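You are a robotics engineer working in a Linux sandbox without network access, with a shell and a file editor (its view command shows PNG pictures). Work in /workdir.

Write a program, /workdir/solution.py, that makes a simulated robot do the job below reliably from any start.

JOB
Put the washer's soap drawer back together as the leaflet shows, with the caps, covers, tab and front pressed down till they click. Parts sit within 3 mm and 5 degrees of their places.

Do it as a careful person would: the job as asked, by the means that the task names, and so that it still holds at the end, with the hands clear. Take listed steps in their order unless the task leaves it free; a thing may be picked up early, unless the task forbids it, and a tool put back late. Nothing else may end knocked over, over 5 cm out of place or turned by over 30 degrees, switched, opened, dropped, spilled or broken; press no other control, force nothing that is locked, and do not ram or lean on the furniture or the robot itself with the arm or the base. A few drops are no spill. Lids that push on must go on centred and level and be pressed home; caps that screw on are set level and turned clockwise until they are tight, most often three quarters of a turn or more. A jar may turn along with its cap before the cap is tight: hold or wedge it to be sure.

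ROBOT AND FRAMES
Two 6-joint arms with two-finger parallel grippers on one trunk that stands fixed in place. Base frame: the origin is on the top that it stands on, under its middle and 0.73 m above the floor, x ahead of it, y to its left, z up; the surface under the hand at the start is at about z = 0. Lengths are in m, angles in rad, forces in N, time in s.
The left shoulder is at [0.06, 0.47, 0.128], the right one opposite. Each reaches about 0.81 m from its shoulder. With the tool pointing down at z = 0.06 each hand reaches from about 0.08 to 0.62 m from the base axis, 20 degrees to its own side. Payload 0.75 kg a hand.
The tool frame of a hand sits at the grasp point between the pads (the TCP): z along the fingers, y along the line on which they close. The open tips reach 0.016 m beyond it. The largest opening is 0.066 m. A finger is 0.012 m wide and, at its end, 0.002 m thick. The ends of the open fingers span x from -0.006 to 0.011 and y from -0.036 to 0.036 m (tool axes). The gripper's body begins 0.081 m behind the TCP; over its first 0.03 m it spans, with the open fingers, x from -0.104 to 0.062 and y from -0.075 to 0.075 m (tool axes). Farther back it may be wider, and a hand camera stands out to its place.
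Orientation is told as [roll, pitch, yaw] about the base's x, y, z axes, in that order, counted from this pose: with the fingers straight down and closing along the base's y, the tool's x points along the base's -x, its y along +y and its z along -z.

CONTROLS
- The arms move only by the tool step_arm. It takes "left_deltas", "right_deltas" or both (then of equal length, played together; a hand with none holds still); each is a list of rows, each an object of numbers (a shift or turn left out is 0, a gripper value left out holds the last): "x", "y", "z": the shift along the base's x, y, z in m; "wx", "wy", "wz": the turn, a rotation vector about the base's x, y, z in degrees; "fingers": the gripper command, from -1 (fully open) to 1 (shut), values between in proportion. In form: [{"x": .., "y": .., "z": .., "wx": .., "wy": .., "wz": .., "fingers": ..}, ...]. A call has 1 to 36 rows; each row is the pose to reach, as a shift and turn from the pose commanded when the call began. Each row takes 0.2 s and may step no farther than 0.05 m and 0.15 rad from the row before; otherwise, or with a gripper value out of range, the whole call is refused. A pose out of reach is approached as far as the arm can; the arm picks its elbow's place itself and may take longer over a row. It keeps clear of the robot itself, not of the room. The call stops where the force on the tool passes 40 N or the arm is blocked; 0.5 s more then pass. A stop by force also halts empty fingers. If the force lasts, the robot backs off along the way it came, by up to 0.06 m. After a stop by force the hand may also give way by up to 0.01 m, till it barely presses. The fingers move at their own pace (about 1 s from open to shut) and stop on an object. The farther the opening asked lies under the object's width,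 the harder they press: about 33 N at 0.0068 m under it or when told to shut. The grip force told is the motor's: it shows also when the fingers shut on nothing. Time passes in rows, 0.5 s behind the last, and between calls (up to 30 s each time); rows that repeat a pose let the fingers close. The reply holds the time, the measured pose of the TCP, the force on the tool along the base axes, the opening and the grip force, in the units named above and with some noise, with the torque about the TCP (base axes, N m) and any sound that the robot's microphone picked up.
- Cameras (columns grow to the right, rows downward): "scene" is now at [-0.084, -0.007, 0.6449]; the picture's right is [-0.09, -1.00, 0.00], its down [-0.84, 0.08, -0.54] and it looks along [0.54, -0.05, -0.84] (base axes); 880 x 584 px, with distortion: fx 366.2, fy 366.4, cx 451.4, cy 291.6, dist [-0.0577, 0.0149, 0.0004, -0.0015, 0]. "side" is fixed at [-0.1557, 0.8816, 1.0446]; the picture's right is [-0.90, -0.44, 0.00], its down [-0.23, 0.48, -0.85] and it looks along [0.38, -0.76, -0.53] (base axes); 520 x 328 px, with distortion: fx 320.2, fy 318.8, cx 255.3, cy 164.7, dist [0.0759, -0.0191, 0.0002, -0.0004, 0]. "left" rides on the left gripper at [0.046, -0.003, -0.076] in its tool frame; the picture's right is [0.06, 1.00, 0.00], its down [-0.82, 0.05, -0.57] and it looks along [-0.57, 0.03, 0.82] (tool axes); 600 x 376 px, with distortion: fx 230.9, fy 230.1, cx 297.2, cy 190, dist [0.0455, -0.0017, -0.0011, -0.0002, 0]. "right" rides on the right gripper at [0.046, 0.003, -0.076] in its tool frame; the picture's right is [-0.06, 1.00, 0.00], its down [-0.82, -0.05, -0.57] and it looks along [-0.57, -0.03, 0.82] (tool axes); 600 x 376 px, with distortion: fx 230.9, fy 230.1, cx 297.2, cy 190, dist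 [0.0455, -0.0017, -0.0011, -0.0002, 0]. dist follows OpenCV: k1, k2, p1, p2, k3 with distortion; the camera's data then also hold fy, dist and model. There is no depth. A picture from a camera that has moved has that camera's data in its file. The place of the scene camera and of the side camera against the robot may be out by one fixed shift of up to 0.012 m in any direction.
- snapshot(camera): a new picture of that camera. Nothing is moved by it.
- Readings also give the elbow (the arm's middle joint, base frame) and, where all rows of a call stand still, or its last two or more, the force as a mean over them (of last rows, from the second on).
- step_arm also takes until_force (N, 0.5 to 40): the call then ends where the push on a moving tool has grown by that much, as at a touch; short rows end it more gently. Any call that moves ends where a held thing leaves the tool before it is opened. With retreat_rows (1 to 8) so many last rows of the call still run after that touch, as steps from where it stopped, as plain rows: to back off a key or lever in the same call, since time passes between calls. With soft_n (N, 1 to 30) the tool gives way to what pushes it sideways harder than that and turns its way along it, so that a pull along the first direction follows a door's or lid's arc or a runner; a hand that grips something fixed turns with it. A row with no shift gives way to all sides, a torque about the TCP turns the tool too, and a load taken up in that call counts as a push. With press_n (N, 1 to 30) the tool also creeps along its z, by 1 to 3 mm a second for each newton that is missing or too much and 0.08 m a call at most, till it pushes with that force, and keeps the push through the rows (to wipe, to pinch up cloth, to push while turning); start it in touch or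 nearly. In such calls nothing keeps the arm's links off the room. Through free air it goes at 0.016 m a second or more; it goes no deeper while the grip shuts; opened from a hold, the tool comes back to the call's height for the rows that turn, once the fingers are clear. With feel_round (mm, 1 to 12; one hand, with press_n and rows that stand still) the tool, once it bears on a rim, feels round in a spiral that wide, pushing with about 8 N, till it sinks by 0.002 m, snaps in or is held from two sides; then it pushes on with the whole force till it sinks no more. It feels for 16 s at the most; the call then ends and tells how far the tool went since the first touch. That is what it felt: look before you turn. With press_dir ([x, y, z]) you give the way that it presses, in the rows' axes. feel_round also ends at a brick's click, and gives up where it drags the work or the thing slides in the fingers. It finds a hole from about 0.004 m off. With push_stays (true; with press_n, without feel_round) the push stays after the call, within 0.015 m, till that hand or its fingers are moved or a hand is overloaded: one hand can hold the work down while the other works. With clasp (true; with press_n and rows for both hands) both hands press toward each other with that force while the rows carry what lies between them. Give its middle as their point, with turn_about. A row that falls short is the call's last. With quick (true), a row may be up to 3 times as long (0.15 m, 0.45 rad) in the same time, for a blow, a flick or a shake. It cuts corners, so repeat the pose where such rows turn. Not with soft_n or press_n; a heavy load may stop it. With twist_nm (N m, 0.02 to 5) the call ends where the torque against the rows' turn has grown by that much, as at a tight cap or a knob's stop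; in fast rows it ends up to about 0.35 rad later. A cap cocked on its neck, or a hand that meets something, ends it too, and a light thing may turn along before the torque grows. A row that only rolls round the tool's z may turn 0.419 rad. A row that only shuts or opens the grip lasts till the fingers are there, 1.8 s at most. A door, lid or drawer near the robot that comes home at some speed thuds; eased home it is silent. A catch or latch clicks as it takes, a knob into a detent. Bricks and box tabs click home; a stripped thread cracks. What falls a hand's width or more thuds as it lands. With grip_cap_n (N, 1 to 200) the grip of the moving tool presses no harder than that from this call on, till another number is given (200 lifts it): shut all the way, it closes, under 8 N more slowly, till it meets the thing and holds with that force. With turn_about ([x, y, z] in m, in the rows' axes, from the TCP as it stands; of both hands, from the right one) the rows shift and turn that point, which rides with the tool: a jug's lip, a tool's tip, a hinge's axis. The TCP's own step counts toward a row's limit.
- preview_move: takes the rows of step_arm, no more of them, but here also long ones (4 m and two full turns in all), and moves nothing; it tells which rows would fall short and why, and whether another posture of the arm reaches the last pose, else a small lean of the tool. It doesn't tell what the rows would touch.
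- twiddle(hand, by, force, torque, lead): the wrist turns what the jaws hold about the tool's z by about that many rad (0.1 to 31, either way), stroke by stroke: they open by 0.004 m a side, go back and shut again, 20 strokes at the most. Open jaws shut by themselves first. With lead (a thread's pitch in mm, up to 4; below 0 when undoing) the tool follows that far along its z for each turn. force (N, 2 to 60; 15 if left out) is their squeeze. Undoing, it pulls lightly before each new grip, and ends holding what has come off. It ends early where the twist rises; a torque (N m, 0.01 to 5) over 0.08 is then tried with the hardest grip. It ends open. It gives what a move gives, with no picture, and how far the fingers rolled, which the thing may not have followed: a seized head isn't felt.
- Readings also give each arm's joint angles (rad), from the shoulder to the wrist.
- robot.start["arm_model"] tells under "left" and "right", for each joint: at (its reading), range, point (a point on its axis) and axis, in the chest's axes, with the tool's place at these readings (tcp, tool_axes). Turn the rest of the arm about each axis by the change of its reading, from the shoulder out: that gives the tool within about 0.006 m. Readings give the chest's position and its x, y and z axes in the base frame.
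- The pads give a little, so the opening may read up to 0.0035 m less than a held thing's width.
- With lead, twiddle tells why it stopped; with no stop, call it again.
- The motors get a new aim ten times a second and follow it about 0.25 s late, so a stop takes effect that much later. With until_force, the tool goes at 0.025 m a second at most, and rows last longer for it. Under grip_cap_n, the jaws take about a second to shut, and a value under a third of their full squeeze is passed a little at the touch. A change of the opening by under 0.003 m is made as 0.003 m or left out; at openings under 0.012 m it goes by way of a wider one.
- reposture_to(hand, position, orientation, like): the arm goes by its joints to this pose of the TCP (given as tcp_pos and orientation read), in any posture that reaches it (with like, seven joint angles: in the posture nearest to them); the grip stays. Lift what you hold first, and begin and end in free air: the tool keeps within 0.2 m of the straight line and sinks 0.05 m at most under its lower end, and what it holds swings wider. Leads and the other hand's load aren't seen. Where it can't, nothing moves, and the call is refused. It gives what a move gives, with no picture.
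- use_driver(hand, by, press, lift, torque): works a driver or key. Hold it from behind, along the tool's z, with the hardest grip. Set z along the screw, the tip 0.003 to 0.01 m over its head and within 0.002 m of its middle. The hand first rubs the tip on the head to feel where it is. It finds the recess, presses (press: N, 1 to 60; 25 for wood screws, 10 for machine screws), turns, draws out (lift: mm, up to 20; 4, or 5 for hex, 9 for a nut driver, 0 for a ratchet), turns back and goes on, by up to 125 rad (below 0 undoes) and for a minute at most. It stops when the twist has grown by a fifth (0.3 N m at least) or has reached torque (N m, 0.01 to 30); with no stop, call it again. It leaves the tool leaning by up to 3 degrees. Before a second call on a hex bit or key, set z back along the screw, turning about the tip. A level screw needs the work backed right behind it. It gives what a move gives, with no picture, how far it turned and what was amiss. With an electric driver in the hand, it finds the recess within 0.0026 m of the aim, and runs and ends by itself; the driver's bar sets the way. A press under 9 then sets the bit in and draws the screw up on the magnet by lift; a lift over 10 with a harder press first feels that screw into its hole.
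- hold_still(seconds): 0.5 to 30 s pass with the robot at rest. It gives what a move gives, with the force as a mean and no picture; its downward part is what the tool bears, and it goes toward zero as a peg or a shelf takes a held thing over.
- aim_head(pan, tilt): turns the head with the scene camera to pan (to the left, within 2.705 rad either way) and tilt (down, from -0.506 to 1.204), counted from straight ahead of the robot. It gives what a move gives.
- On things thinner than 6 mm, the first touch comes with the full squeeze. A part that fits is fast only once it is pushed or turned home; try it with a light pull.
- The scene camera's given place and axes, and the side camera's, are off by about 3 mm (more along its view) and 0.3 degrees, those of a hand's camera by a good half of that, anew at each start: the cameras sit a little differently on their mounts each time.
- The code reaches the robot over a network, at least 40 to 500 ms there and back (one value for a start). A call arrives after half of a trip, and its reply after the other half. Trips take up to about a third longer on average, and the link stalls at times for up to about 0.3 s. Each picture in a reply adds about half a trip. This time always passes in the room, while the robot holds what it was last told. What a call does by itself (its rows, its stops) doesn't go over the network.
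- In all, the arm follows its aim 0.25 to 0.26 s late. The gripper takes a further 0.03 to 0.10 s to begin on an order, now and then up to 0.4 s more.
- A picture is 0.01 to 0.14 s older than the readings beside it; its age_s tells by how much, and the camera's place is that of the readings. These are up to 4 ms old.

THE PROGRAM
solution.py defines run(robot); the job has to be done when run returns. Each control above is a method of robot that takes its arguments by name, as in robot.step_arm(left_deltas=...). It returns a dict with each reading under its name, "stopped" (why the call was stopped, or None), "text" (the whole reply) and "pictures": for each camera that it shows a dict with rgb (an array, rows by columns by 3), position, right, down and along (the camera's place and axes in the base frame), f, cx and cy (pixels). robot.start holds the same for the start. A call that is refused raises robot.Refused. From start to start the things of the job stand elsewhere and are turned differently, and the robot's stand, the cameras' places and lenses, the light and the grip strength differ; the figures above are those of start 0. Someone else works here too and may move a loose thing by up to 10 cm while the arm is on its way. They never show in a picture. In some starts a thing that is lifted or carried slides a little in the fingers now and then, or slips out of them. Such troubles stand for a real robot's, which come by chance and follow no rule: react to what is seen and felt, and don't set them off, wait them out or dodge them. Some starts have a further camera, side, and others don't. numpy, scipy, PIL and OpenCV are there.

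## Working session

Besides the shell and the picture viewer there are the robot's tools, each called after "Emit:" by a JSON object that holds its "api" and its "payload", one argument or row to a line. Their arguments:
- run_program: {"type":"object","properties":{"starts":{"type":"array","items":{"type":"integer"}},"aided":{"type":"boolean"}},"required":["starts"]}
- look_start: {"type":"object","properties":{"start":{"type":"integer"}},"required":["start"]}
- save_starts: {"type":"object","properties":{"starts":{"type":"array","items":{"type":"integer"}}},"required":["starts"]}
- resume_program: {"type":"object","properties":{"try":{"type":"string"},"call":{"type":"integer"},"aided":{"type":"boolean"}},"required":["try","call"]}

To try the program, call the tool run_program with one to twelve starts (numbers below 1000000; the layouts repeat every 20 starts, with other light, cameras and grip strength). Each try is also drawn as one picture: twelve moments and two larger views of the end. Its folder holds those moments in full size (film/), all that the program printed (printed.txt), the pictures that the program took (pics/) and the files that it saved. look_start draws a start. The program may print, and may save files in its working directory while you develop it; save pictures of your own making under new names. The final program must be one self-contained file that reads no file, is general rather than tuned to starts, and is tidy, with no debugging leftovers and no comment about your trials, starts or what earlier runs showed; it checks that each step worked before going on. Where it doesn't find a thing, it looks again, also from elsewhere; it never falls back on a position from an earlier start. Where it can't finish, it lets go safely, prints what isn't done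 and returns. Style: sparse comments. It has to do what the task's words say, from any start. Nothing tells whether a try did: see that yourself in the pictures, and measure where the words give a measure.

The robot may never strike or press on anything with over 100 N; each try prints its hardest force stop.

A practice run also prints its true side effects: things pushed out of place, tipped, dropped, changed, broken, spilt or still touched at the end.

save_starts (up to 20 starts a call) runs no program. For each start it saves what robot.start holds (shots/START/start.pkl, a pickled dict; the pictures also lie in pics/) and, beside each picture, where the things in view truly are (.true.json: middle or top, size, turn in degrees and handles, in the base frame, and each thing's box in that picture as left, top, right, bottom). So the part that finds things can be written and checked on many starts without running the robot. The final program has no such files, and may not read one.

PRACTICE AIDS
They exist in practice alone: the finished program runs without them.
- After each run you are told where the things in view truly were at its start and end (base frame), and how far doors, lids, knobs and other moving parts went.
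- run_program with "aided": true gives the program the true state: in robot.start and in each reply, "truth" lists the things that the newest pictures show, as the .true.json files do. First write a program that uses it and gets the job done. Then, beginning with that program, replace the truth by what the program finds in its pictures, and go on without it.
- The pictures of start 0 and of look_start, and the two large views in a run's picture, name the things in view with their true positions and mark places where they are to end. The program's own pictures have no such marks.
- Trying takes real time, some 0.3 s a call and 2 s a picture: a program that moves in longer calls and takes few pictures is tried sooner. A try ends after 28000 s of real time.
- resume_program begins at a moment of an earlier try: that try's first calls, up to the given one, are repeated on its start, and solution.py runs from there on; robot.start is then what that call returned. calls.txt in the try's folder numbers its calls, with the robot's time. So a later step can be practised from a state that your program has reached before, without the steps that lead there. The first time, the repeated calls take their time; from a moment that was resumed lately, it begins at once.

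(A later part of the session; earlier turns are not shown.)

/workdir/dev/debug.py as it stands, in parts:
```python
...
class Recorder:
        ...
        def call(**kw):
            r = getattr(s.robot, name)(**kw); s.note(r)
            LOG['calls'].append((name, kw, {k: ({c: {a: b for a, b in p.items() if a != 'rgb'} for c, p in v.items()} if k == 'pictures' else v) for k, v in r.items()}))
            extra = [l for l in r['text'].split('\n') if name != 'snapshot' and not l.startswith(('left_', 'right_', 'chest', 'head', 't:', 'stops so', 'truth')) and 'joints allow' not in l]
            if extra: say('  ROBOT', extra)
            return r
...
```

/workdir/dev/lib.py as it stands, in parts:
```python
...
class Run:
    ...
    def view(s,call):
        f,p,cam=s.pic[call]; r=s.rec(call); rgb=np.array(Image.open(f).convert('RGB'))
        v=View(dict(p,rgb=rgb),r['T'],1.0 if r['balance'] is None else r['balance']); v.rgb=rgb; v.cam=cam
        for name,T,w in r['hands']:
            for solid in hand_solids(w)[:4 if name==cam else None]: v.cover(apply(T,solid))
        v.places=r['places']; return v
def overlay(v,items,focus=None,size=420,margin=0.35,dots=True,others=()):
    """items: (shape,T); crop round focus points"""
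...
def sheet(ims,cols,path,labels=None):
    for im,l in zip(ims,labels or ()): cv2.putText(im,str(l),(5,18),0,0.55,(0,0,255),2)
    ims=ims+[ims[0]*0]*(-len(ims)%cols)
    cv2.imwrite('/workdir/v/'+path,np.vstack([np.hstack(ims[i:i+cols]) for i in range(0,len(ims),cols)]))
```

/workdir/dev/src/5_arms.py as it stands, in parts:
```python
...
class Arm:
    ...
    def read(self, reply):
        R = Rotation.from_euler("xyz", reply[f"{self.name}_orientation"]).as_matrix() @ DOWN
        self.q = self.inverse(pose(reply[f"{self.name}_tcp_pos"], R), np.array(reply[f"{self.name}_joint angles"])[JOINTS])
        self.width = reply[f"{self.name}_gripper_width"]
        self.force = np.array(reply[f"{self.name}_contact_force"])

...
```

```bash
cd /workdir; cat dev/sumry.py; ls runs | tail -30; awk -F'[][ ]' '$2>=205' runs/015_start0/debug.txt | cut -c1-210 | head -120
```

```text
# compact summary of debug logs: sumry.py RUN [starts]
import sys,re,glob
run=sys.argv[1]
for d in sorted(glob.glob(f'/workdir/runs/{run}_start*'),key=lambda s:int(s.split('start')[-1])):
    if len(sys.argv)>2 and d.split('start')[-1] not in sys.argv[2].split(','): continue
    out=[];last=None
    try: L=open(d+'/debug.txt').read().split('\n')
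    except: continue
    for l in L:
        m=re.match(r'\[(\d+) (\d+)s\] +(.*)',l)
        if not m: continue
        n,t,s=m.groups()
        if s.startswith('PLAN'):
            p=re.match(r'PLAN (.*) (left|right) (seat|table) (?:held)? cost (\S+)',s)
            if 'held' not in s: continue
            s=f"{p[1].replace('long cap ','').replace(' ','_')}:{p[2][0].upper()}{p[3][0]}"+(f'({p[4]})' if float(p[4])>12 else '')
        elif s.startswith('ROBOT'):
            if 'hardest' in s and 'leant' not in s: continue
            s=s[7:-1].replace('heard: ','').replace("'",'').replace('the commanded pose is now the measured one','').replace('out of reach, approached as far as the arm can','OOR')[:75]
        elif s.startswith(('TROUBLE','GAVE','PUT_AWAY','PRESS','END','Traceback','NOTE')): s=s.replace('TROUBLE','!')[:60]
        elif 'FAILED' in s: s='nofind:'+s.split()[2]
        else: continue
        key=re.sub(r'[\d.]+','',s)[:30]
        if key==last and not s.startswith(('(','snap')): out[-1]+='*'
        else: out.append(f'{n}:{s}')
        last=key
    print('==',d.split('/')[-1],t+'s',' | '.join(out))
012_start3
012_start7
013_start2
013_start4
013_start7
013_start8
014_start20
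014_start21
014_start23
014_start25
014_start26
014_start28
014_start29
014_start30
014_start31
014_start33
014_start35
014_start39
015_start0
015_start20
015_start22
015_start24
015_start27
015_start32
015_start33
015_start34
015_start36
015_start37
015_start38
015_start40
[207 412s]   ROBOT ['heard: snap']
[208 413s]     press right 5 [array([-3.3, -3.5, 19. ]), array([-2.2, -2.1, 22.5])] F [-2.8 -1.7 12.3] w 26.9 seat [ 0.6  0.4 -0.8] [ 0.3 -0.4  0.2]
[209 414s]     slide right [0.  0.  6.9] F [0.  0.6 5. ] w 26.9 tcp [442.4 -64.1  70.2]
[210 415s]     fingers right 39 -> 38.7
[211 417s]     slide right [-7.6  0.3 44.4] F [ 0.5 -0.2 -1.4] w 38.7 tcp [435.2 -70.4  95.8]
[211 417s] CONFIRM release tab
[211 417s] HOME release tab
[211 417s] PLAN front panel right table  cost 45 pick yaw 87 lean 43; goal yaw 47 lean 45 cpu 79
[212 424s]     move right 29 miss [-2.5  0.6 -4. ] 2.4deg F [-0.3  1.5  1.7] w 65.9 tcp [ 466.5 -367.1   65.6]
[213 424s]   track right front panel ok 209/0.97/50 209/1.00/51  at [ 540.2 -375.2   12.7] up -0.02 yaw -1 err [ 1.2 -0.2 -0.3]
[213 424s] PICK front panel
[214 426s]     move right 3 miss [-3.6  1.5 -4.8] 2.5deg F [-1.9 -0.4  1.4] w 39.7 tcp [ 485.3 -368.    42.2]
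[215 428s]     settle right 1 miss [ 0.5 -0.2  0.1] 0.4deg F [-2.3 -0.3  1.1] w 39.7 tcp [ 489.4 -369.8   47.1]
[216 428s]   track right front panel ok 189/0.96/45 188/0.97/46  at [ 539.9 -375.2   13.2] up -0.02 yaw -1 err [ 0.9 -0.2  0.2]
[217 430s]     slide right [ 15.8  -1.8 -17.3] F [-2.4  0.4  0.7] w 39.7 tcp [ 504.8 -369.4   30.3]
[221 439s]     settle right 4 miss [-0.6  0.7 -0.8] 0.3deg F [-2.5 -0.6  0.5] w 39.7 tcp [ 504.5 -370.6   29.2]
[222 440s]     slide right [-0. -0. -5.] F [-3.6 -0.5  3.7] w 39.7 tcp [ 505.5 -370.7   27.6]
[223 441s]     slide right [0.  0.  1.1] F [-2.7 -0.9  1.6] w 39.7 tcp [ 505.7 -370.7   27.6]
[224 442s]     slide right [10.9 -1.3 -0. ] F [-4.  -0.8  3.3] w 39.7 tcp [ 515.8 -369.3   27.4]
[225 444s]     fingers right 0 -> 23.7
[226 448s]     slide right [ 0.  0. 90.] F [ 0.6  0.5 -2.1] w 15.4 tcp [ 515.5 -371.5  100.3]
[227 448s]   track right front panel ok 204/0.81/42 144/0.76/27  at [ 545.1 -381.4   61. ] up -0.68 yaw -20 err [ 3.1 -0.4 -4. ]
[227 448s] PLAN front panel right table held cost 7 pick yaw 87 lean 42; goal yaw 46 lean 7 cpu 80
[227 448s] SET_DOWN front panel
[228 454s]     move right 24 miss [-4.9 -0.9 -7.1] 1.0deg F [0.6 0.1 0. ] w 15.4 at [164.7 -16.7  63.9] up -1.00 yaw 175
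[229 454s]   track right front panel FAIL 204/0.46/24 238/0.60/36  at [164.2 -16.1  63.8] up -1.00 yaw 169 err [-2.8  2.9 -6.2]
[229 454s]   track right front panel ok 237/0.61/36 237/0.62/37  at [170.2 -10.   64.2] up -0.99 yaw 136 err [ 3.2  9.  -5.8]
[230 456s]     move right 3 miss [-0.1 -2.5 -6. ] 0.6deg F [-1.  -4.9 -1.7] w 15.4 at [170. -18.  45.] up -1.00 yaw -94
[231 457s]     slide right [-0. -0. -5.] F [-0.7 -2.9 -0.3] w 15.4 at [170.4 -16.8  41.1] up -1.00 yaw -94
[232 459s]     slide right [-0. -0. -5.] F [-0.7 -0.6  1. ] w 15.4 at [171.2 -14.1  37.8] up -1.00 yaw -38
[233 460s]     slide right [-0. -0. -5.] F [-0.5 -0.5  3.6] w 15.4 at [171.6 -12.9  35.6] up -1.00 yaw 61
[234 461s]     slide right [-0. -0. -5.] F [ 0.8 -1.7 11.5] w 15.4 at [171.8 -12.6  34.6] up -1.00 yaw 106
[235 462s]     slide right [0.  0.  6.3] F [-0.7 -1.5  1.8] w 15.4 tcp [179.3 -16.6  84.4]
[236 463s]     fingers right 27 -> 27.2
[237 465s]     slide right [ 5.8  0.7 44.6] F [ 0.   0.6 -1.8] w 27.2 tcp [183.8 -19.5 115.3]
[237 465s] PLAN front panel left table  cost 30 pick yaw -45 lean 60; goal yaw 0 lean 30 cpu 81
[238 470s]     move right 18 miss [ 0.3 -2.2  3.8] 0.7deg F [-2.1  0.2 -1.6] w 27.2 tcp [ 330.3 -472.2  193.8]
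[239 475s]     move left 20 miss [-5.   3.8  6.7] 1.7deg F [-0.2  0.2  1.5] w 65.9 tcp [157.9  77.9  76.7]
[240 475s]   track left front panel ok 262/0.59/40 262/0.76/50 JUMP at [164.7 -17.3  40.7] up -1.00 yaw -125 err [-1.3 -0.3 -0.3]
[240 475s] PICK front panel
[241 476s]     move left 4 miss [-2.5  2.8  3.8] 1.4deg F [-0.3  2.   0.8] w 32.0 tcp [171.2  53.5  57.4]
[242 479s]     settle left 1 miss [-0.5  0.6  0.1] 0.2deg F [0.7 1.3 2. ] w 32.0 tcp [173.2  51.3  53.7]
[243 479s]   track left front panel ok 183/0.66/29 182/0.77/35  at [164.4 -17.2  40.9] up -1.00 yaw -97 err [-1.6 -0.2 -0.1]
[244 480s]     slide left [ 16.3 -15.1 -10.8] F [-0.5  2.1  2.3] w 32.0 tcp [190.3  36.2  42.7]
[245 483s]     settle left 1 miss [-0.6  0.1  0.7] 0.2deg F [-0.7  1.9  1.1] w 32.0 tcp [187.7  36.3  42.5]
[246 484s]     fingers left 0 -> 19.5
[247 486s]     slide left [ 0.  0. 40.] F [-0.1 -0.8 -3.5] w 19.5 at [164.2 -16.1  68.4] up -1.00 yaw -51
[248 486s]   track left front panel ok 130/0.85/30 131/0.84/31  at [164.7 -16.6  69.8] up -1.00 yaw -65 err [-1.3 -0.6  0.8]
[248 486s] PLAN front panel left table held cost 30 pick yaw -44 lean 60; goal yaw -45 lean 30 cpu 82
[248 486s] SET_DOWN front panel
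[249 491s]   ROBOT ['left hand out of reach, approached as far as the arm can: row 16 (row 16: joint 4 at its end (1 is at the shoulder); short by 0.01 m and 0.14 rad)']
[249 491s] TROUBLE the left hand was stopped on its way
[250 493s]     slide left [ 0.   0.  56.8] F [-0.6  0.  -2.7] w 19.5 at [155.4  76.3 112.6] up -0.51 yaw -49
[251 493s]   track left front panel ok 130/0.79/25 147/0.73/31  at [155.2  76.1 112.6] up -0.51 yaw -49 err [-1.8 -0.9  0.6]
[251 493s] PLAN front panel left table held cost 30 pick yaw -45 lean 2; goal yaw -45 lean 30 cpu 82
[251 493s] SET_DOWN front panel
[252 494s]   ROBOT ['left hand out of reach, approached as far as the arm can: row 2 (row 2: joint 4 at its end (1 is at the shoulder); short by 0.006 m and 0.087 rad)']
[252 494s] TROUBLE the left hand was stopped on its way
[253 495s]     slide left [0.  0.  7.3] F [-0.8  1.1 -2.2] w 19.5 at [155.9  79.4 118.3] up -0.47 yaw -51
[254 495s]   track left front panel ok 129/0.84/26 147/0.76/32  at [155.4  79.4 117.8] up -0.47 yaw -51 err [-1.6 -0.6  0.8]
[254 495s] PLAN front panel left table held cost 30 pick yaw -44 lean 4; goal yaw -45 lean 30 cpu 82
[254 495s] SET_DOWN front panel
[255 496s]   ROBOT ['left hand out of reach, approached as far as the arm can: row 2 (row 2: joint 4 at its end (1 is at the shoulder); short by 0.007 m and 0.105 rad)']
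[255 496s] TROUBLE the left hand was stopped on its way
[256 498s]     slide left [0.  0.  5.5] F [-0.6  0.8 -1.7] w 19.5 at [156.6  86.4 119.3] up -0.42 yaw -53
[257 498s]   track left front panel ok 130/0.83/27 146/0.74/31  at [156.   86.4 118.9] up -0.42 yaw -53 err [-2.  -0.6  0.9]
[257 498s] PLAN front panel left table held cost 30 pick yaw -44 lean 7; goal yaw -45 lean 30 cpu 83
[257 498s] SET_DOWN front panel
[258 499s]   ROBOT ['left hand out of reach, approached as far as the arm can: row 2 (row 2: joint 4 at its end (1 is at the shoulder); short by 0.006 m and 0.105 rad)']
[258 499s] TROUBLE the left hand was stopped on its way
[259 500s]     slide left [0. 0. 5.] F [-0.3  2.  -2.6] w 19.5 at [156.4  92.5 121.8] up -0.38 yaw -54
[260 500s]   track left front panel ok 131/0.79/26 145/0.74/30  at [156.   92.1 121.4] up -0.38 yaw -54 err [-1.  -0.9  0.4]
[260 500s] PLAN front panel left table held cost 30 pick yaw -45 lean 10; goal yaw -45 lean 30 cpu 83
[260 500s] SET_DOWN front panel
[261 502s]   ROBOT ['left hand out of reach, approached as far as the arm can: row 2 (row 2: joint 4 at its end (1 is at the shoulder); short by 0.006 m and 0.122 rad)']
[261 502s] TROUBLE the left hand was stopped on its way
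[262 502s]     slide left [0. 0. 5.] F [-0.5  1.8 -2.5] w 19.5 at [156.8  98.9 124.6] up -0.33 yaw -56
[263 502s]   track left front panel ok 131/0.79/26 145/0.72/30  at [156.3  98.9 124.5] up -0.33 yaw -56 err [-1.7 -0.1  0.5]
[263 502s] PLAN front panel left table held cost 30 pick yaw -45 lean 13; goal yaw -45 lean 30 cpu 83
[263 502s] SET_DOWN front panel
[264 504s]   ROBOT ['left hand out of reach, approached as far as the arm can: row 1 (row 1: joint 4 at its end (1 is at the shoulder); short by 0.003 m and 0.052 rad)']
[264 504s] TROUBLE the left hand was stopped on its way
[265 505s]     slide left [0. 0. 5.] F [-1.   2.6 -1.6] w 19.5 at [156.7 100.2 128.3] up -0.32 yaw -57
[266 505s]   track left front panel ok 131/0.79/26 145/0.72/30  at [156.4 100.3 127.9] up -0.32 yaw -57 err [-1.6 -0.7  0.9]
[266 505s] PLAN front panel left table held cost 30 pick yaw -45 lean 14; goal yaw -45 lean 30 cpu 84
[266 505s] SET_DOWN front panel
[267 506s]   ROBOT ['left hand out of reach, approached as far as the arm can: row 1 (row 1: joint 4 at its end (1 is at the shoulder); short by 0.003 m and 0.052 rad)']
[267 506s] TROUBLE the left hand was stopped on its way
[268 507s]     slide left [0. 0. 5.] F [-1.4  1.1 -1.9] w 19.5 at [156.7 101.9 130.7] up -0.31 yaw -57
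[269 507s]   track left front panel ok 131/0.81/27 145/0.71/30  at [156.5 101.6 131. ] up -0.31 yaw -57 err [-1.5 -0.4  1. ]
[269 507s] PLAN front panel left table held cost 30 pick yaw -45 lean 14; goal yaw -45 lean 30 cpu 84
[269 507s] SET_DOWN front panel
[270 508s]   ROBOT ['left hand out of reach, approached as far as the arm can: row 1 (row 1: joint 4 at its end (1 is at the shoulder); short by 0.004 m and 0.052 rad)']
[270 508s] TROUBLE the left hand was stopped on its way
[271 509s]     slide left [0. 0. 5.] F [-1.5  1.4 -2.2] w 19.5 at [157.3 103.3 135.6] up -0.30 yaw -57
[272 509s]   track left front panel ok 131/0.77/26 145/0.69/30  at [156.8 103.3 135.7] up -0.30 yaw -57 err [-1.2 -0.7  0.7]
[272 509s] PLAN front panel left table held cost 30 pick yaw -45 lean 15; goal yaw -45 lean 30 cpu 85
[272 509s] SET_DOWN front panel
[273 511s]   ROBOT ['left hand out of reach, approached as far as the arm can: row 1 (row 1: joint 4 at its end (1 is at the shoulder); short by 0.002 m and 0.052 rad)']
[273 511s] TROUBLE the left hand was stopped on its way
[274 512s]     slide left [0. 0. 5.] F [-0.1  0.8 -2.7] w 19.5 at [157.9 104.4 142.1] up -0.29 yaw -58
[275 512s]   track left front panel ok 131/0.74/26 146/0.69/30  at [157.4 104.1 141.7] up -0.29 yaw -57 err [-1.6 -0.9  0.7]
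[275 512s] PLAN front panel left table held cost 30 pick yaw -45 lean 15; goal yaw -45 lean 30 cpu 85
[275 512s] SET_DOWN front panel
[276 513s]   ROBOT ['left hand out of reach, approached as far as the arm can: row 1 (row 1: joint 4 at its end (1 is at the shoulder); short by 0.002 m and 0.052 rad)']
[276 513s] TROUBLE the left hand was stopped on its way
[277 514s]     slide left [0. 0. 5.] F [-1.4  2.8 -1.2] w 19.5 at [158.8 105.3 147.7] up -0.29 yaw -58
[278 514s]   track left front panel ok 131/0.78/26 142/0.72/29  at [158.2 105.1 147.4] up -0.29 yaw -58 err [-1.8 -0.9  1.4]
[278 514s] PLAN front panel left table held cost 30 pick yaw -45 lean 16; goal yaw -45 lean 30 cpu 85
[278 514s] SET_DOWN front panel
[279 515s]   ROBOT ['left hand out of reach, approached as far as the arm can: row 1 (row 1: joint 4 at its end (1 is at the shoulder); short by 0.002 m and 0.052 rad)']
[279 515s] TROUBLE the left hand was stopped on its way
[280 516s]     slide left [0. 0. 5.] F [-1.   1.8 -2.3] w 19.5 at [159.5 106.4 153.4] up -0.28 yaw -58
[281 516s]   track left front panel ok 131/0.80/26 146/0.68/29  at [159.3 106.5 153.3] up -0.28 yaw -57 err [-1.7 -0.5  1.3]
[281 516s] PLAN front panel left table held cost 30 pick yaw -45 lean 16; goal yaw -45 lean 30 cpu 86
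[281 516s] SET_DOWN front panel
[282 518s]   ROBOT ['left hand out of reach, approached as far as the arm can: row 2 (row 2: joint 4 at its end (1 is at the shoulder); short by 0.006 m and 0.122 rad)']
[282 518s] TROUBLE the left hand was stopped on its way
[283 519s]     slide left [0. 0. 5.] F [-1.1  3.2 -2.3] w 19.5 at [160.3 108.2 159.4] up -0.27 yaw -58
[284 519s]   track left front panel ok 131/0.79/26 141/0.72/29  at [159.7 108.  159.4] up -0.27 yaw -58 err [-1.3 -0.   1.4]
```

```bash
cd /workdir; cat dev/t30.py; cat dev/lib.py; python3 - <<'E'
import pickle,numpy as np
np.set_printoptions(precision=3,suppress=True,linewidth=200)
L=pickle.load(open('runs/015_start0/log.pkl','rb'))
print(L['start']['arm_model']['left'])
for i in (246,247,248,249,251):
    c=L['calls'][i]; print(i+1,c[0],c[2].get('left_joint angles'),c[2].get('left_tcp_pos'),c[2].get('left_orientation'))
E
```

```text
exec(open('/workdir/dev/t28.py').read().split("if __name__")[0])
R=Run('014_start20'); w=world(R,610)
p=w.parts[-1]; w.forget(w.parts[4])
Rf=turn(90*DEG*Y); T=pose((0.539,-0.375,0.0128)-Rf@p.shape.centre,Rf); w.reset(p,T,1,1); p.top_known=True
print(p.lowest(T), p.shape.centre, p.shape.size)
pl=Planner(w); ways=ways_to_hold(p)
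for g in p.grips: print(g.point*1000,g.axis,sum(x[1] is g for x in ways))
arm=w.arms[1]
for h,g,c in ways:
    if g.square: continue
    tool=T@inv(h); s=pl.strain(arm,tool)
    if np.isfinite(s): print(g.point*1000,'lean',lean(tool)/DEG,'head',np.array(arm.heading(tool))/DEG,'low',apply(tool,np.vstack(hand_solids(g.opening)))[:,2].min()*1000,pl.fits(arm,tool,g.opening,0,0.04,p,-0.001),arm.can_reach(tool))
try: m=pl.plan(p); print('plan',m.goal)
except Trouble as e: print(e)
# load current program + helpers to replay logged views
import sys,pickle,glob,json,os
exec(''.join(open(f).read() for f in sorted(glob.glob('/workdir/dev/src/[1-9]_*.py'))))
from PIL import Image
np.set_printoptions(precision=2,suppress=True,linewidth=200)
def things():
    tub,leaf,steps=make_things()[:3]
    return {t.name:t for t in [tub,leaf]+list(steps)}
class Run:
    def __init__(s,name):
        s.dir='/workdir/runs/'+name; s.L=pickle.load(open(s.dir+'/log.pkl','rb')); s.calls=s.L['calls']
        files=sorted((f for f in glob.glob(s.dir+'/pics/*.png') if not os.path.basename(f).startswith('000')),key=lambda f:int(os.path.basename(f).split('_')[0]))
        s.pic={}; k=0
        for i,c in enumerate(s.calls):
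            for cam in c[2].get('pictures') or {}:
                assert cam in files[k],(i,cam,files[k]); s.pic[i+1]=(files[k],c[2]['pictures'][cam],cam); k+=1
    def rec(s,call): return [v for v in s.L['views'] if v['call']==call][-1]
    def view(s,call):
        f,p,cam=s.pic[call]; r=s.rec(call); rgb=np.array(Image.open(f).convert('RGB'))
        v=View(dict(p,rgb=rgb),r['T'],1.0 if r['balance'] is None else r['balance']); v.rgb=rgb; v.cam=cam
        for name,T,w in r['hands']:
            for solid in hand_solids(w)[:4 if name==cam else None]: v.cover(apply(T,solid))
        v.places=r['places']; return v
def overlay(v,items,focus=None,size=420,margin=0.35,dots=True,others=()):
    """items: (shape,T); crop round focus points"""
    uv=v.pixels(focus if focus is not None else apply(items[0][1],items[0][0].points)); lo,hi=uv.min(0),uv.max(0); c=(lo+hi)/2; h=max(hi-lo)*(0.5+margin); k=size/(2*h)
    M=np.array([[k,0,-k*(c[0]-h)],[0,k,-k*(c[1]-h)]]); im=cv2.warpAffine(v.rgb[...,::-1].copy(),M,(size,size),flags=cv2.INTER_CUBIC)
    for shape,T in items if dots else ():
        uv,n,o,t,J=trace(v,shape,T,[i for i in list(items)+list(others) if i[1] is not T])
        if not len(uv): continue
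        at,w=edge_candidates(v,shape,uv,n,o,t,3); hit=((abs(at)<1)&(w>0.1)).any(1)
        for p,g in zip(uv@M[:,:2].T+M[:,2],hit): cv2.circle(im,(int(p[0]*16),int(p[1]*16)),18,(0,255,0) if g else (0,0,255),-1,cv2.LINE_AA,4)
    return im if v.cam=='scene' else cv2.rotate(im,cv2.ROTATE_180)
def sheet(ims,cols,path,labels=None):
    for im,l in zip(ims,labels or ()): cv2.putText(im,str(l),(5,18),0,0.55,(0,0,255),2)
    ims=ims+[ims[0]*0]*(-len(ims)%cols)
    cv2.imwrite('/workdir/v/'+path,np.vstack([np.hstack(ims[i:i+cols]) for i in range(0,len(ims),cols)]))
{'at': [0.94544, 0.50213, 0.00017, 0.87179, 0.00087, 1.79141, 0.93934], 'range': [[-3.05433, 3.05433], [-1.81514, 1.22173], [0.0, 0.0], [0.03491, 3.10669], [-3.05433, 3.05433], [-1.8326, 2.19911], [-3.05433, 3.05433]], 'point': [[0.06, 0.47, -0.048], [0.06, 0.47, 0.0], [0.06, 0.47, 0.0], [0.1751, 0.3106, 0.2343], [0.2899, 0.1516, 0.2735], [0.3473, 0.0721, 0.293], [0.3458, 0.0741, 0.1883]], 'axis': [[0.0, 0.0, -1.0], [0.8107, 0.5854, 0.0], [0.0, 0.0, 0.0], [0.8107, 0.5854, 0.0], [-0.5741, 0.7951, -0.1956], [0.8108, 0.5853, -0.0009], [0.0147, -0.0188, 0.9997]], 'slides': [False, False, False, False, False, False, False], 'tcp': [0.3445, 0.0758, 0.0933], 'tool_axes': [[-0.9999, 0.0053, 0.014], [0.0056, 0.9998, 0.0187], [-0.0139, 0.0188, -0.9997]]}
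247 step_arm [1.573, 0.236, 0.0, 2.232, 1.276, -0.693, -0.721] [0.1809, 0.03, 0.0742] [-0.055, -1.063, -0.736]
248 snapshot None None None
249 step_arm [1.267, 0.127, 0.0, 1.909, 3.056, -1.091, -2.599] [0.1844, 0.1228, 0.0841] [0.058, -0.05, -0.764]
250 step_arm [1.267, 0.086, 0.0, 1.784, 3.06, -1.281, -2.608] [0.1857, 0.1219, 0.1344] [0.072, -0.031, -0.756]
252 step_arm [1.265, 0.108, 0.0, 1.745, 3.061, -1.347, -2.609] [0.1855, 0.1235, 0.1374] [0.098, 0.012, -0.752]
```

```bash
cd /workdir; python3 dev/sumry.py 015 22,27,32,34,36,37,38 | cut -c1-3800
```

```text
== 015_start22 2815s 23:NOTE top True 1.0 | 31:bleach_cap:Lt | 49:bleach_cap:Rs | 71:PRESS bleach cap | 82:snap | 91:NOTE top True 1.0 | 102:softener_cap:Lt | 103:NOTE DROP softener cap [228.8 117.1  56.8] | 105:! dropped | 112:! the softener cap is not where it was seen | 121:NOTE top True 0.0 | 132:softener_cap:Lt(32) | 148:softener_cap:Rs | 167:PRESS softener cap | 176:snap | 191:softener_cover:Lt | 192:NOTE DROP softener cover [283.   59.6  85.8] | 194:! dropped | 211:softener_cover:Rs | 227:snap | 248:bleach_cover:Lt | 266:bleach_cover:Rs | 285:snap | 303:right_gate:Rs | 304:NOTE DROP right gate [ 460.8 -131.1  110.6] | 306:! dropped | 310:nofind:right******** | 336:nofind:left | 338:nofind:right* | 342:nofind:left | 342:! the right gate is not in sight | 348:nofind:right******** | 374:nofind:left | 376:nofind:right* | 380:nofind:left | 380:! the right gate is not in sight | 386:nofind:right******** | 412:nofind:left | 414:nofind:right* | 418:nofind:left | 418:! the right gate is not in sight | 424:nofind:right******** | 450:nofind:left | 452:nofind:right* | 456:nofind:left | 456:! the right gate is not in sight | 462:nofind:right******** | 488:nofind:left | 490:nofind:right* | 494:nofind:left | 494:! the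 right gate is not in sight | 500:nofind:right******** | 528:nofind:left | 530:nofind:right* | 536:nofind:left | 536:! the right gate is not in sight | 542:nofind:right*** | 556:! the right gate is not where it was seen | 560:nofind:right******** | 586:nofind:left | 588:nofind:right* | 592:nofind:left | 592:! the right gate is not in sight | 598:nofind:right******** | 624:nofind:left | 626:nofind:right* | 630:nofind:left | 630:! the right gate is not in sight | 636:nofind:right******** | 662:nofind:left | 664:nofind:right* | 668:nofind:left | 668:! the right gate is not in sight | 674:nofind:right******** | 700:nofind:left | 702:nofind:right* | 706:nofind:left | 706:! the right gate is not in sight | 712:nofind:right******** | 738:nofind:left | 740:nofind:right* | 744:nofind:left | 744:! the right gate is not in sight | 750:nofind:right******** | 776:nofind:left | 778:nofind:right* | 782:nofind:left | 782:! the right gate is not in sight | 782:GAVE UP right gate | 797:left_gate:Rs(24) | 798:NOTE DROP left gate [425.2 -59.7 113.1] | 800:! dropped | 804:! no hand can bring the left gate from where it is to its pl | 808:nofind:right******** | 834:nofind:left | 836:nofind:right* | 840:nofind:left | 840:! the left gate is not in sight | 846:nofind:right******** | 872:nofind:left | 874:nofind:right* | 878:nofind:left | 878:! the left gate is not in sight | 884:nofind:right******** | 910:nofind:left | 912:nofind:right* | 916:nofind:left | 916:! the left gate is not in sight | 922:nofind:right**** | 938:! no hand can bring the left gate from where it is to its pl | 943:nofind:right* | 949:! no hand can bring the left gate from where it is to its pl | 953:nofind:right******** | 979:nofind:left | 981:nofind:right* | 985:nofind:left | 985:! the left gate is not in sight | 994:! the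 left gate is not where it was seen | 999:nofind:right******** | 1025:nofind:left | 1027:nofind:right* | 1031:nofind:left | 1031:! the left gate is not in sight | 1037:nofind:right***** | 1057:! no hand can bring the left gate from where it is to its pl | 1062:nofind:right***** | 1082:! no hand can bring the left gate from where it is to its pl | 1087:nofind:right* | 1095:! the left gate is not where it was seen | 1099:nofind:right******** | 1125:nofind:left | 1127:nofind:right* | 1131:nofind:left | 1131:! the left gate is not in sight | 1131:GAVE UP left gate | 1146:liquid_cup:Rs | 1187:release_tab:Rs | 1188:! the right hand was stopped on its way | 1190:release_tab:Rs | 1195:! the right hand was stopped on its way | 1197:release_tab:Rs | 1203:! the right han
== 015_start27 3113s 23:NOTE top True 1.0 | 31:bleach_cap:Lt | 32:NOTE DROP bleach cap [246.2 146.5  88.4] | 34:! dropped | 40:NOTE top False -0.1 | 48:bleach_cap:Lt | 59:NOTE top True 0.0 | 69:bleach_cap:Ls(32) | 91:! the bleach cap did not go in | 93:bleach_cap:Ls(33) | 113:! the bleach cap did not go in | 115:bleach_cap:Ls(33) | 140:PRESS bleach cap | 158:stopped in row 3 (right hand): the force on the tool passed its limit at 41 | 159:! the bleach cap does not sit right | 163:PRESS bleach cap | 168:snap | 176:NOTE top True 1.0 | 186:softener_cap:Lt | 206:softener_cap:Rs | 226:PRESS softener cap | 234:snap | 254:softener_cover:Lt | 255:NOTE DROP softener cover [386.  124.6  88.6] | 257:! dropped | 272:softener_cover:Lt | 290:softener_cover:Rs | 308:snap | 325:bleach_cover:Lt | 346:bleach_cover:Rs | 347:NOTE DROP bleach cover [307.7 -51.7  91.6] | 349:! dropped | 353:PRESS bleach cover | 365:snap | 381:right_gate:Rs | 424:left_gate:Rs(24) | 468:liquid_cup:Rs(16) | 512:release_tab:Rs | 529:! the release tab did not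 go in | 531:release_tab:Rs | 555:snap | 566:NOTE top True 1.0 | 576:short_cap:Ls | 598:PRESS short cap | 610:snap | 629:front_panel:Rs | 630:NOTE DROP front panel [ 302.1 -134.6  140.6] | 632:! dropped | 636:nofind:right* | 648:! the front panel is gone | 654:nofind:right**** | 670:nofind:left | 672:nofind:scene | 700:! the hand missed the front panel | 707:nofind:left**** | 726:! the front panel is not where it was seen | 731:nofind:left***** | 751:nofind:right** | 760:nofind:left | 762:nofind:right* | 766:nofind:left | 766:! the front panel is not in sight | 774:! the front panel is not where it was seen* | 784:nofind:left* | 793:! the front panel is not where it was seen** | 812:nofind:left* | 820:! the front panel is not where it was seen*** | 841:GAVE UP front panel | 843:END cpu 1540.592227043
== 015_start32 1062s 23:NOTE top True 1.0 | 33:bleach_cap:Lt | 50:bleach_cap:Rs | 74:PRESS bleach cap | 86:snap | 95:NOTE top True 1.0 | 105:softener_cap:Lt | 122:softener_cap:Rs | 142:PRESS softener cap | 149:snap | 164:softener_cover:Lt | 184:softener_cover:Rs | 185:NOTE DROP softener cover [ 345.5 -123.8   92.4] | 187:! dropped | 199:softener_cover:Rs | 212:snap | 231:bleach_cover:Lt | 249:bleach_cover:Rs | 263:snap | 282:right_gate:Rs | 283:NOTE DROP right gate [ 351.  -361.2  140.6] | 285:! dropped | 289:! no hand can bring the right gate from where it is to its p************ | 337:GAVE UP right gate | 351:left_gate:Rs(25) | 395:liquid_cup:Rs(16) | 396:NOTE DROP liquid cup [323.9  -6.   96.6] | 398:! dropped | 410:liquid_cup:Rs(14) | 451:release_tab:Rs | 474:snap | 484:NOTE top True 1.0 | 492:short_cap:Ls | 517:PRESS short cap | 524:snap | 541:front_panel:Rs | 556:snap | 562:END cpu 160.991044892
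== 015_start34 1092s 4:nofind:scene | 23:NOTE top True 1.0 | 33:bleach_cap:Lt | 34:NOTE DROP bleach cap [167.5 -12.2  47.3] | 36:! dropped | 42:NOTE top True 1.0 | 52:bleach_cap:Rs | 71:PRESS bleach cap | 80:snap | 89:NOTE top True 1.0 | 98:softener_cap:Lt | 115:softener_cap:Rs | 139:PRESS softener cap | 148:snap | 164:softener_cover:Lt | 183:softener_cover:Rs | 204:snap | 220:bleach_cover:Lt | 242:bleach_cover:Rs | 259:snap | 277:right_gate:Rs | 317:left_gate:Rs(24) | 318:NOTE DROP left gate [ 389.9 -164.9  126.6] | 320:! dropped | 322:nofind:scene | 324:! no hand can bring the left gate from where it is to its pl************ | 372:GAVE UP left gate | 387:liquid_cup:Rs | 432:release_tab:Rs | 450:! the release tab did not go in | 452:release_tab:Rs | 468:snap | 479:NOTE top True 1.0 | 487:short_cap:Ls | 512:PRESS short cap | 521:snap | 538:front_panel:Rs | 555:snap | 561:END cpu 117.247395006
== 015_start36 2871s 23:NOTE top True 1.0 | 33:bleach_cap:Lt | 34:NOTE DROP bleach cap [266.3 188.9  53.4] | 36:! dropped | 42:NOTE top False -0.0 | 49:bleach_cap:Lt | 59:NOTE top True -0.0 | 68:bleach_cap:Ls(32) | 86:! the bleach cap did not go in | 88:bleach_cap:Ls(32) | 112:! the bleach cap did not go in | 114:bleach_cap:Ls(32) | 136:! the bleach cap did not go in | 138:bleach_cap:Ls(32) | 160:! the bleach cap did not go in | 162:bleach_cap:Ls(32) | 186:! the bleach cap did not go in | 188:bleach_cap:Ls(32) | 202:! the bleach cap did not go in | 204:bleach_cap:Ls(31) | 221:! the bleach cap did not go in | 223:bleach_cap:Ls(32) | 240:! the bleach cap did not go in | 242:bleach_cap:Ls(32) | 261:PRESS bleach cap | 280:! the bleach cap does not sit right | 287:NOTE top True 1.0 | 293:! the right hand was stopped on its way | 299:PRESS bleach cap | 305:snap | 313:NOTE top True 1.0 | 323:softener_cap:Lt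 | 343:softener_cap:Rs | 347:! the softener cap has slid in the fingers | 349:softener_cap:Rs | 368:PRESS softener cap | 378:snap | 397:softener_cover:Lt | 414:softener_cover:Rs | 415:NOTE DROP softener cover [249.8 -60.3  95.4] | 417:! dropped | 429:softener_cover:Rs | 433:! the softener cover has slid in the fingers | 435:softener_cover:Rs | 454:snap | 475:bleach_cover:Ls | 495:snap | 513:right_gate:Rs | 514:NOTE DROP right gate [ 409.5 -162.4  132.6] | 515:thud | 516:! dropped | 533:right_gate:Rt(14) | 551:right_gate:Rs(32) | 565:! the right gate did not go in | 567:right_gate:Rs(28) | 583:! the right gate did not go in | 585:right_gate:Rs(33) | 630:left_gate:Rs(25) | 631:NOTE DROP left gate [ 384.7 -338.3  119.7] | 633:! dropped | 637:nofind:right******** | 663:nofind:left | 667:nofind:right* | 671:nofind:left | 671:! the left gate is not in sight | 677:nofind:right******** | 703:nofind:left | 707:nofind:right* | 711:nofind:left | 711:! the left gate is not in sight | 717:nofind:right******** | 743:nofind:left | 747:nofind:right* | 751:nofind:left | 751:! the left gate is not in sight | 757:nofind:right******** | 783:nofind:left | 787:nofind:right* | 791:nofind:left | 791:! the left gate is not in sight | 797:nofind:right***** | 815:nofind:scene | 817:nofind:right* | 821:nofind:left | 825:nofind:right* | 829:nofind:left | 829:! the left gate is not in sight | 835:nofind:right***** | 853:nofind:scene | 855:nofind:right* | 859:nofind:left | 863:nofind:right* | 867:nofind:left | 867:! the left gate is not in sight | 873:nofind:right******** | 899:nofind:left | 901:nofind:right* | 905:nofind:left | 905:! the left gate is not in sight | 911:nofind:right***** | 929:nofind:scene | 931:nofind:right* | 935:nofind:left | 939:nofind:right* | 943:nofind:left | 943:! the left gate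 is not in sight | 949:nofind:right******** | 975:nofind:left | 977:nofind:right* | 981:nofind:left | 981:! the left gate is not in sight | 985:nofind:scene | 987:nofind:left* | 993:nofind:right****** | 1013:nofind:left | 1015:nofind:right* | 1019:nofind:left | 1019:! the left gate is not in sight | 1025:nofind:right******** | 1051:nofind:left | 1055:nofind:right* | 1059:nofind:left | 1059:! the left gate is not in sight | 1065:nofind:right***** | 1083:nofind:scene | 1085:nofind:right* | 1089:nofind:left | 1093:nofind:right* | 1097:nofind:left | 1097:! the left gate is not in sight | 1103:nofind:right******** | 1129:nofind:left | 1131:nofind:right* | 1135:nofind:left | 1135:! the left gate is not in sight | 1135:GAVE UP left gate | 1149:liquid_cup:Rt | 1171:liquid_cup:Ls | 1208:release_tab:Rs | 1226:! the release tab did not go in | 1228:release_tab:Rs | 1249:snap | 1260:NOTE top True 1.0 | 1270:short_cap:Ls | 1288:PRESS short cap | 1296:snap | 1313:front_panel:Rs | 1314:stopped in row 4 (right hand): the held thing left the tool;  | 1314:! the right hand was stopped o
== 015_start37 1813s 23:NOTE top True 1.0 | 31:bleach_cap:Lt | 32:NOTE DROP bleach cap [175.6   7.2  51.6] | 34:! dropped | 40:NOTE top False -0.0 | 48:bleach_cap:Lt | 60:NOTE top True 0.0 | 69:bleach_cap:Rs(32) | 83:! the bleach cap did not go in | 85:bleach_cap:Rs(31) | 100:! the bleach cap did not go in | 102:bleach_cap:Rs(32) | 117:! the bleach cap did not go in | 119:bleach_cap:Rs(32) | 143:PRESS bleach cap | 153:snap | 161:NOTE top True 1.0 | 169:softener_cap:Lt | 186:softener_cap:Rs | 204:PRESS softener cap | 214:snap | 229:softener_cover:Lt | 230:NOTE DROP softener cover [283.6  99.2  74.5] | 232:! dropped | 234:nofind:scene | 245:! the right hand was stopped on its way | 249:nofind:scene | 260:! the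 right hand was stopped on its way | 265:nofind:scene | 278:softener_cover:Rs | 292:snap | 311:bleach_cover:Lt | 331:bleach_cover:Rs | 343:snap | 362:right_gate:Rs | 363:NOTE DROP right gate [ 403.6 -308.4  136.8] | 365:! dropped | 367:nofind:scene | 369:! no hand can bring the right gate from where it is to its p************ | 417:GAVE UP right gate | 430:left_gate:Rs(16) | 473:liquid_cup:Rs | 474:NOTE DROP liquid cup [308.8 -49.1 128.8] | 476:! dropped | 480:nofind:right | 482:! no hand can bring the liquid cup from where it is to its p | 486:nofind:left | 488:! no hand can bring the liquid cup from where it is to its p**** | 512:! the liquid cup is not where it was seen | 516:nofind:right | 518:! no hand can bring the liquid cup from where it is to its p* | 526:nofind:left | 528:! no hand can bring the liquid cup from where it is to its p | 532:nofind:left | 534:! no hand can bring the liquid cup from where it is to its p | 541:! the liquid cup is not where it was seen | 546:nofind:left | 548:! no hand can bring the liquid cup from where it is to its p | 548:GAVE UP liquid cup | 560:release_tab:Rs | 583:snap | 594:NOTE top True 1.0 | 594:! no hand can bring the short cap from where it is to its pl | 600:NOTE top True 1.0 | 600:! no hand can bring the short cap from where it is to its pl | 606:NOTE top True 1.0 | 606:! no hand can bring the short cap from where it is to its pl | 612:NOTE top True 1.0 | 612:! no hand can bring the short cap from where it is to its pl | 618:NOTE top True 1.0 | 618:! no hand can bring the short cap from where it is to its pl | 624:NOTE top True 1.0 | 624:! no hand can bring the short cap from where it is to its pl | 630:NOTE top True 1.0 | 630:! no hand can bring the short cap from where it is to its pl | 636:NOTE top True 1.0 | 636:! no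 hand can bring the short cap from where it is to its pl | 642:NOTE top True 1.0 | 642:! no hand can bring the short cap from where it is to its pl | 648:NOTE top True 1.0 | 648:! no hand can bring the short cap from where it is to its pl | 654:NOTE top True 1.0 | 654:! no hand can bring the short cap from where it is to its pl | 660:NOTE top True 1.0 | 660:! no hand can bring the short cap from where it is to its pl | 666:NOTE top True 1.0 | 666:! no hand can bring the short cap from where it is to its pl | 672:NOTE top True 1.0 | 672:! no hand can bring the short cap from where it is to its pl | 672:GAVE UP short cap | 687:front_panel:Rs | 706:snap | 712:END cpu 570.422942073
== 015_start38 1220s 23:NOTE top True 1.0 | 33:bleach_cap:Lt | 55:bleach_cap:Rs | 73:PRESS bleach cap | 84:snap | 93:NOTE top True 1.0 | 101:softener_cap:Lt | 119:softener_cap:Rs | 140:PRESS softener cap | 148:snap | 163:softener_cover:Lt | 183:softener_cover:Rs | 204:snap | 221:bleach_cover:Lt | 222:NOTE DROP bleach cover [168.5 -15.6  65.1] | 224:! dropped | 236:bleach_cover:Rs | 240:! the bleach cover has slid in the fingers | 242:bleach_cover:Rs | 257:snap | 275:right_gate:Rs | 317:left_gate:Rs(25) | 326:! the left gate has slid in the fingers | 328:left_gate:Rs(25) | 373:liquid_cup:Rs(16) | 419:release_tab:Rs | 420:NOTE DROP release tab [ 294.2 -343.1   98.3] | 422:! dropped | 436:release_tab:Rt(41) | 447:right hand OOR: row 3 (row 3: joint 5 at its end (1 is at the shoulder); sh | 447:! the right hand was stopped on its way | 448:right hand OOR: row 1 (row 1: joint 5 at its end (1 is at the shoulder); sh | 448:! the right hand was stopped on its way | 449:right hand OOR: row 1 (row 1: joint 5 at its end (1 is at the shoulder); sh | 449:! the right hand was stopped on its way | 450:right hand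 OOR: row 1 (row 1: joint 5 at its end (1 is at the shoulder); sh | 450:! the right hand was stopped on its way | 451:right hand OOR: row 1 (row 1: joint 5 at its end (1 is at the shoulder); sh | 451:! the right hand was stopped on its way | 452:right hand OOR: row 2 (row 2: joint 5 at its end (1 is at the shoulder); sh | 452:! the right hand was stopped on its way | 466:release_tab:Rs(40) | 467:stopped in row 4 (right hand): the held thing left the tool;  | 467:! the right hand was stopped on its way* | 493:release_tab:Rt(29) | 511:release_tab:Rs(32) | 530:! the release tab did not go in | 532:release_tab:Rs(32) | 548:snap | 559:NOTE top True 1.0 | 569:short_cap:Ls | 592:PRESS short cap | 599:snap | 615:front_panel:Rs | 619:! the front panel has slid in the fingers | 621:front_panel:Rs | 641:snap | 647:END cpu 91.06296958
```

```bash
cd /workdir; cat dev/t28.py; cat dev/ov.py; for s in 32:283:291 34:318:326 37:363:371 37:474:484 22:304:312 22:798:806 36:631:639; do IFS=: read a b c <<< $s; echo "== $a"; awk -F'[][ ]' -v b=$b -v c=$c '$2>=b && $2<=c' runs/015_start$a/debug.txt | grep -E "gate|cup|TROUBLE" | grep -v "track scene" | cut -c1-170 | head -8; done
```

```text
# replay find on logged views:  RUN head_call [hand_call] thing...
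import time,cProfile,pstats
exec(open('/workdir/dev/lib.py').read())
def world(R,call):
    class F: start=R.L['start']
    w=World(F); v=R.view(call); w.head.view=v; w.head.given=v.T; w.head.balance=1; w.P[w.head.span,w.head.span]*=.05
    for t in w.things:
        if t.name in v.places: w.reset(t,v.places[t.name],1,1)
    return w
_rate=World.rate; RATES=[]
def rate(*a): r=_rate(*a); RATES.append(r); return r
World.rate=rate
def hand(w,R,call):
    v=R.view(call); a=[a for a in w.arms if a.name==v.cam][0]; a.view=v; a.camera=lambda: v.T; a.balance=1; w.P[a.span,a.span]*=.001; return a
def tryfind(w,eye,name,within=9):
    t=[t for t in w.things if name in t.name][0]; old=t.middle(); w.forget(t); RATES.clear(); c=time.process_time(); ok=w.find(eye,t,within)
    print(f'  {eye.name} {t.name} {ok} moved {norm(t.middle()-old)*1000:.0f}',f'up {t.T[2,2]:.2f} seated {t.is_seated(t.T)}' if ok else '',*[f'{f.count}/{f.share:.2f}/{f.score:.0f}/{f.T[2,2]:.1f}' for f in sorted(RATES,key=lambda f:-f.score)[:5]],f'cpu {time.process_time()-c:.1f}',flush=True)
    return t
if __name__=='__main__' and len(sys.argv)==1:
  for run,h,c,name in (('013_start2',522,524,'panel'),('013_start2',537,539,'panel'),('013_start8',513,515,'panel'),('013_start8',519,521,'panel'),('013_start2',152,154,'softener cover'),('013_start4',437,439,'panel'),('013_start7',452,454,'panel')):
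    R=Run(run); w=world(R,h); print(run,h)
    if 'panel' in name: w.forget([t for t in w.parts if 'cup' in t.name][0])
    tryfind(w,w.head,name); tryfind(w,hand(w,R,c),name,.2)
  tryfind(w,w.head,'leaflet')
# ov.py RUN_startS thing call[-] ... ('-' = no dots) -> v/ov.png
exec(open('/workdir/dev/lib.py').read())
Th=things(); ims=[]; labs=[]
for a in sys.argv[1:]:
    if 'start' in a: R=Run(a); continue
    if not a[0].isdigit(): name=[n for n in Th if a in n][0]; continue
    v=R.view(int(a.rstrip('-'))); items=[(Th[name].shape,v.places[name])]
    ims.append(overlay(v,items,dots=not a.endswith('-'),others=[(Th[n].shape,T) for n,T in v.places.items() if n!=name],size=400,margin=0.2)); labs.append(a)
sheet(ims,min(4,len(ims)),'ov.png',labs)
== 32
[283 502s] NOTE DROP right gate [ 351.  -361.2  140.6]
[285 504s] TROUBLE dropped
[287 509s]   find ok scene right gate 108/0.97/21/0.1 107/0.95/18/0.1 141/0.89/13/1.0 142/0.88/11/1.0 cpu 43
[287 509s] INSPECT right gate
[289 512s]   track right right gate ok 144/0.93/28 144/0.93/29  at [ 305.7 -331.2   14. ] up 0.12 yaw 141 err [2.7 0.8 1. ]
[289 512s]   find ok right right gate 144/0.94/21/0.1 144/0.93/21/0.1 144/0.93/16/0.1 144/0.92/14/0.1 cpu 45
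[289 512s] TROUBLE no hand can bring the right gate from where it is to its place
[291 518s]   find ok scene right gate 107/0.97/21/0.1 141/0.91/13/1.0 142/0.86/9/1.0 112/0.57/1/1.0 cpu 47
== 34
[318 621s] NOTE DROP left gate [ 389.9 -164.9  126.6]
[320 623s] TROUBLE dropped
[322 629s]   find FAILED scene left gate 142/0.64/3/-0.2 142/0.63/3/-0.2 134/0.63/3/0.2 115/0.60/2/0.4 cpu 50
[322 629s] INSPECT left gate
[324 634s]   track right left gate ok 116/0.71/19 115/0.72/19  at [ 397.7 -327.1   17.7] up -0.18 yaw 56 err [-2.3 -1.1 -0.3]
[324 634s]   find ok right left gate 115/0.86/10/-0.1 117/0.84/8/-0.2 34/0.71/1/1.0 117/0.40/0/0.8 cpu 51
[324 634s] TROUBLE no hand can bring the left gate from where it is to its place
[326 639s]   find ok scene left gate 89/0.96/18/-0.1 117/0.49/1/1.0 88/0.54/1/1.0 110/0.46/0/1.0 cpu 52
== 37
[363 693s] NOTE DROP right gate [ 403.6 -308.4  136.8]
[365 696s] TROUBLE dropped
[367 700s]   find FAILED scene right gate 141/0.83/7/1.0 96/0.47/0/1.0 117/0.39/0/0.8 121/0.29/0/1.0 cpu 61
[367 700s] INSPECT right gate
[369 703s]   track right right gate ok 117/0.96/25 117/0.96/25  at [ 382.4 -313.9   12.7] up 0.10 yaw 173 err [-0.6 -0.9 -0.3]
[369 703s]   find ok right right gate 117/0.84/12/0.1 116/0.84/12/0.1 117/0.74/7/0.3 117/0.74/6/0.3 cpu 62
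[369 703s] TROUBLE no hand can bring the right gate from where it is to its place
[371 708s]   find ok scene right gate 141/0.78/6/1.0 75/0.77/4/0.1 141/0.71/2/1.0 95/0.44/0/1.0 cpu 64
== 37
[474 920s] NOTE DROP liquid cup [308.8 -49.1 128.8]
[476 924s] TROUBLE dropped
[478 928s]   find ok scene liquid cup 50/1.00/14/-0.9 50/1.00/14/-0.9 17/1.00/5/-0.9 270/0.50/2/1.0 cpu 145
[478 928s] INSPECT liquid cup
[480 954s]   find FAILED right liquid cup 33/1.00/8/-0.9 157/0.64/8/0.1 185/0.55/3/0.2 33/0.70/2/-0.9 cpu 155
[480 954s] INSPECT liquid cup
[482 969s]   track right liquid cup ok 33/1.00/10 33/1.00/10  at [ 315.  -188.9   33.1] up -0.00 yaw -177 err [ -13.  -170.9  -20.9]
[482 969s]   find ok right liquid cup 33/0.74/3/-0.0 39/0.71/3/0.0 33/0.69/2/-0.0 41/0.63/2/-0.1 cpu 164
== 22
[304 595s] NOTE DROP right gate [ 460.8 -131.1  110.6]
[306 598s] TROUBLE dropped
[308 603s]   find ok scene right gate 110/0.78/4/0.7 142/0.69/4/0.8 138/0.69/4/0.7 143/0.69/3/1.0 cpu 49
[308 603s] INSPECT right gate
[310 608s]   find FAILED right right gate 84/0.51/1/0.8 93/0.43/0/0.8 113/0.44/0/0.6 83/0.40/0/0.8 cpu 51
[310 608s] INSPECT right gate
[312 615s]   find FAILED right right gate 99/0.46/1/1.0 89/0.49/0/0.8 85/0.48/0/-0.3 95/0.45/0/0.4 cpu 52
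== 22
[798 1632s] NOTE DROP left gate [425.2 -59.7 113.1]
[800 1636s] TROUBLE dropped
[802 1641s]   find ok scene left gate 94/0.83/5/0.4 91/0.76/3/0.3 48/0.77/2/0.1 49/0.75/2/0.1 cpu 295
[802 1641s] INSPECT left gate
[804 1646s]   track right left gate ok 40/1.00/7 40/1.00/7  at [ 521.5 -144.8   38.8] up 0.74 yaw 171 err [ 15.5   0.2 -17.2]
[804 1646s]   find ok right left gate 43/0.93/4/0.8 104/0.51/1/0.9 33/0.62/1/0.8 89/0.41/0/1.0 cpu 297
[804 1646s] TROUBLE no hand can bring the left gate from where it is to its place
[806 1651s]   find ok scene left gate 21/0.90/3/0.8 95/0.41/0/1.0 98/0.36/0/1.0 95/0.35/0/1.0 cpu 298
== 36
[631 1154s] NOTE DROP left gate [ 384.7 -338.3  119.7]
[633 1157s] TROUBLE dropped
[635 1162s]   find ok scene left gate 142/0.76/6/-0.2 141/0.74/6/-0.2 122/0.75/6/-0.2 144/0.72/4/1.0 cpu 73
[635 1162s] INSPECT left gate
[637 1167s]   find FAILED right left gate 43/0.83/3/1.0 34/0.82/2/1.0 102/0.40/0/1.0 53/0.41/0/0.8 cpu 75
[637 1167s] INSPECT left gate
[639 1172s]   find FAILED right left gate 49/0.79/1/1.0 122/0.27/0/1.0 139/0.25/0/1.0 122/0.25/0/1.0 cpu 76
```

```bash
cd /workdir; cat > dev/t31.py <<'E'
# crops round a base-frame point for snapshots: RUN x,y,z half call...
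exec(open('/workdir/dev/lib.py').read())
ims=[];labs=[]
for a in sys.argv[1:]:
    if 'start' in a: R=Run(a); nm=a[9:]; continue
    if ',' in a: *p,h=map(float,a.split(',')); p=np.array(p)/1000; h/=1000; continue
    v=R.view(int(a)); ims.append(overlay(v,[],focus=p+np.array([(h,0,0),(-h,0,0),(0,h,0),(0,-h,0)]),dots=False,size=330,margin=0)); labs.append(nm+':'+a)
sheet(ims,min(5,len(ims)),'ov.png',labs)
E
python3 dev/t31.py 015_start32 305,-331,14,110 289 015_start34 397,-327,17,110 324 015_start37 382,-314,13,110 369 325,-20,50,130 478 480 015_start22 510,-140,30,110 308 310 015_start36 385,-338,20,110 635 637 015_start27 309,-190,80,160 636
```

```text
(no output)
```

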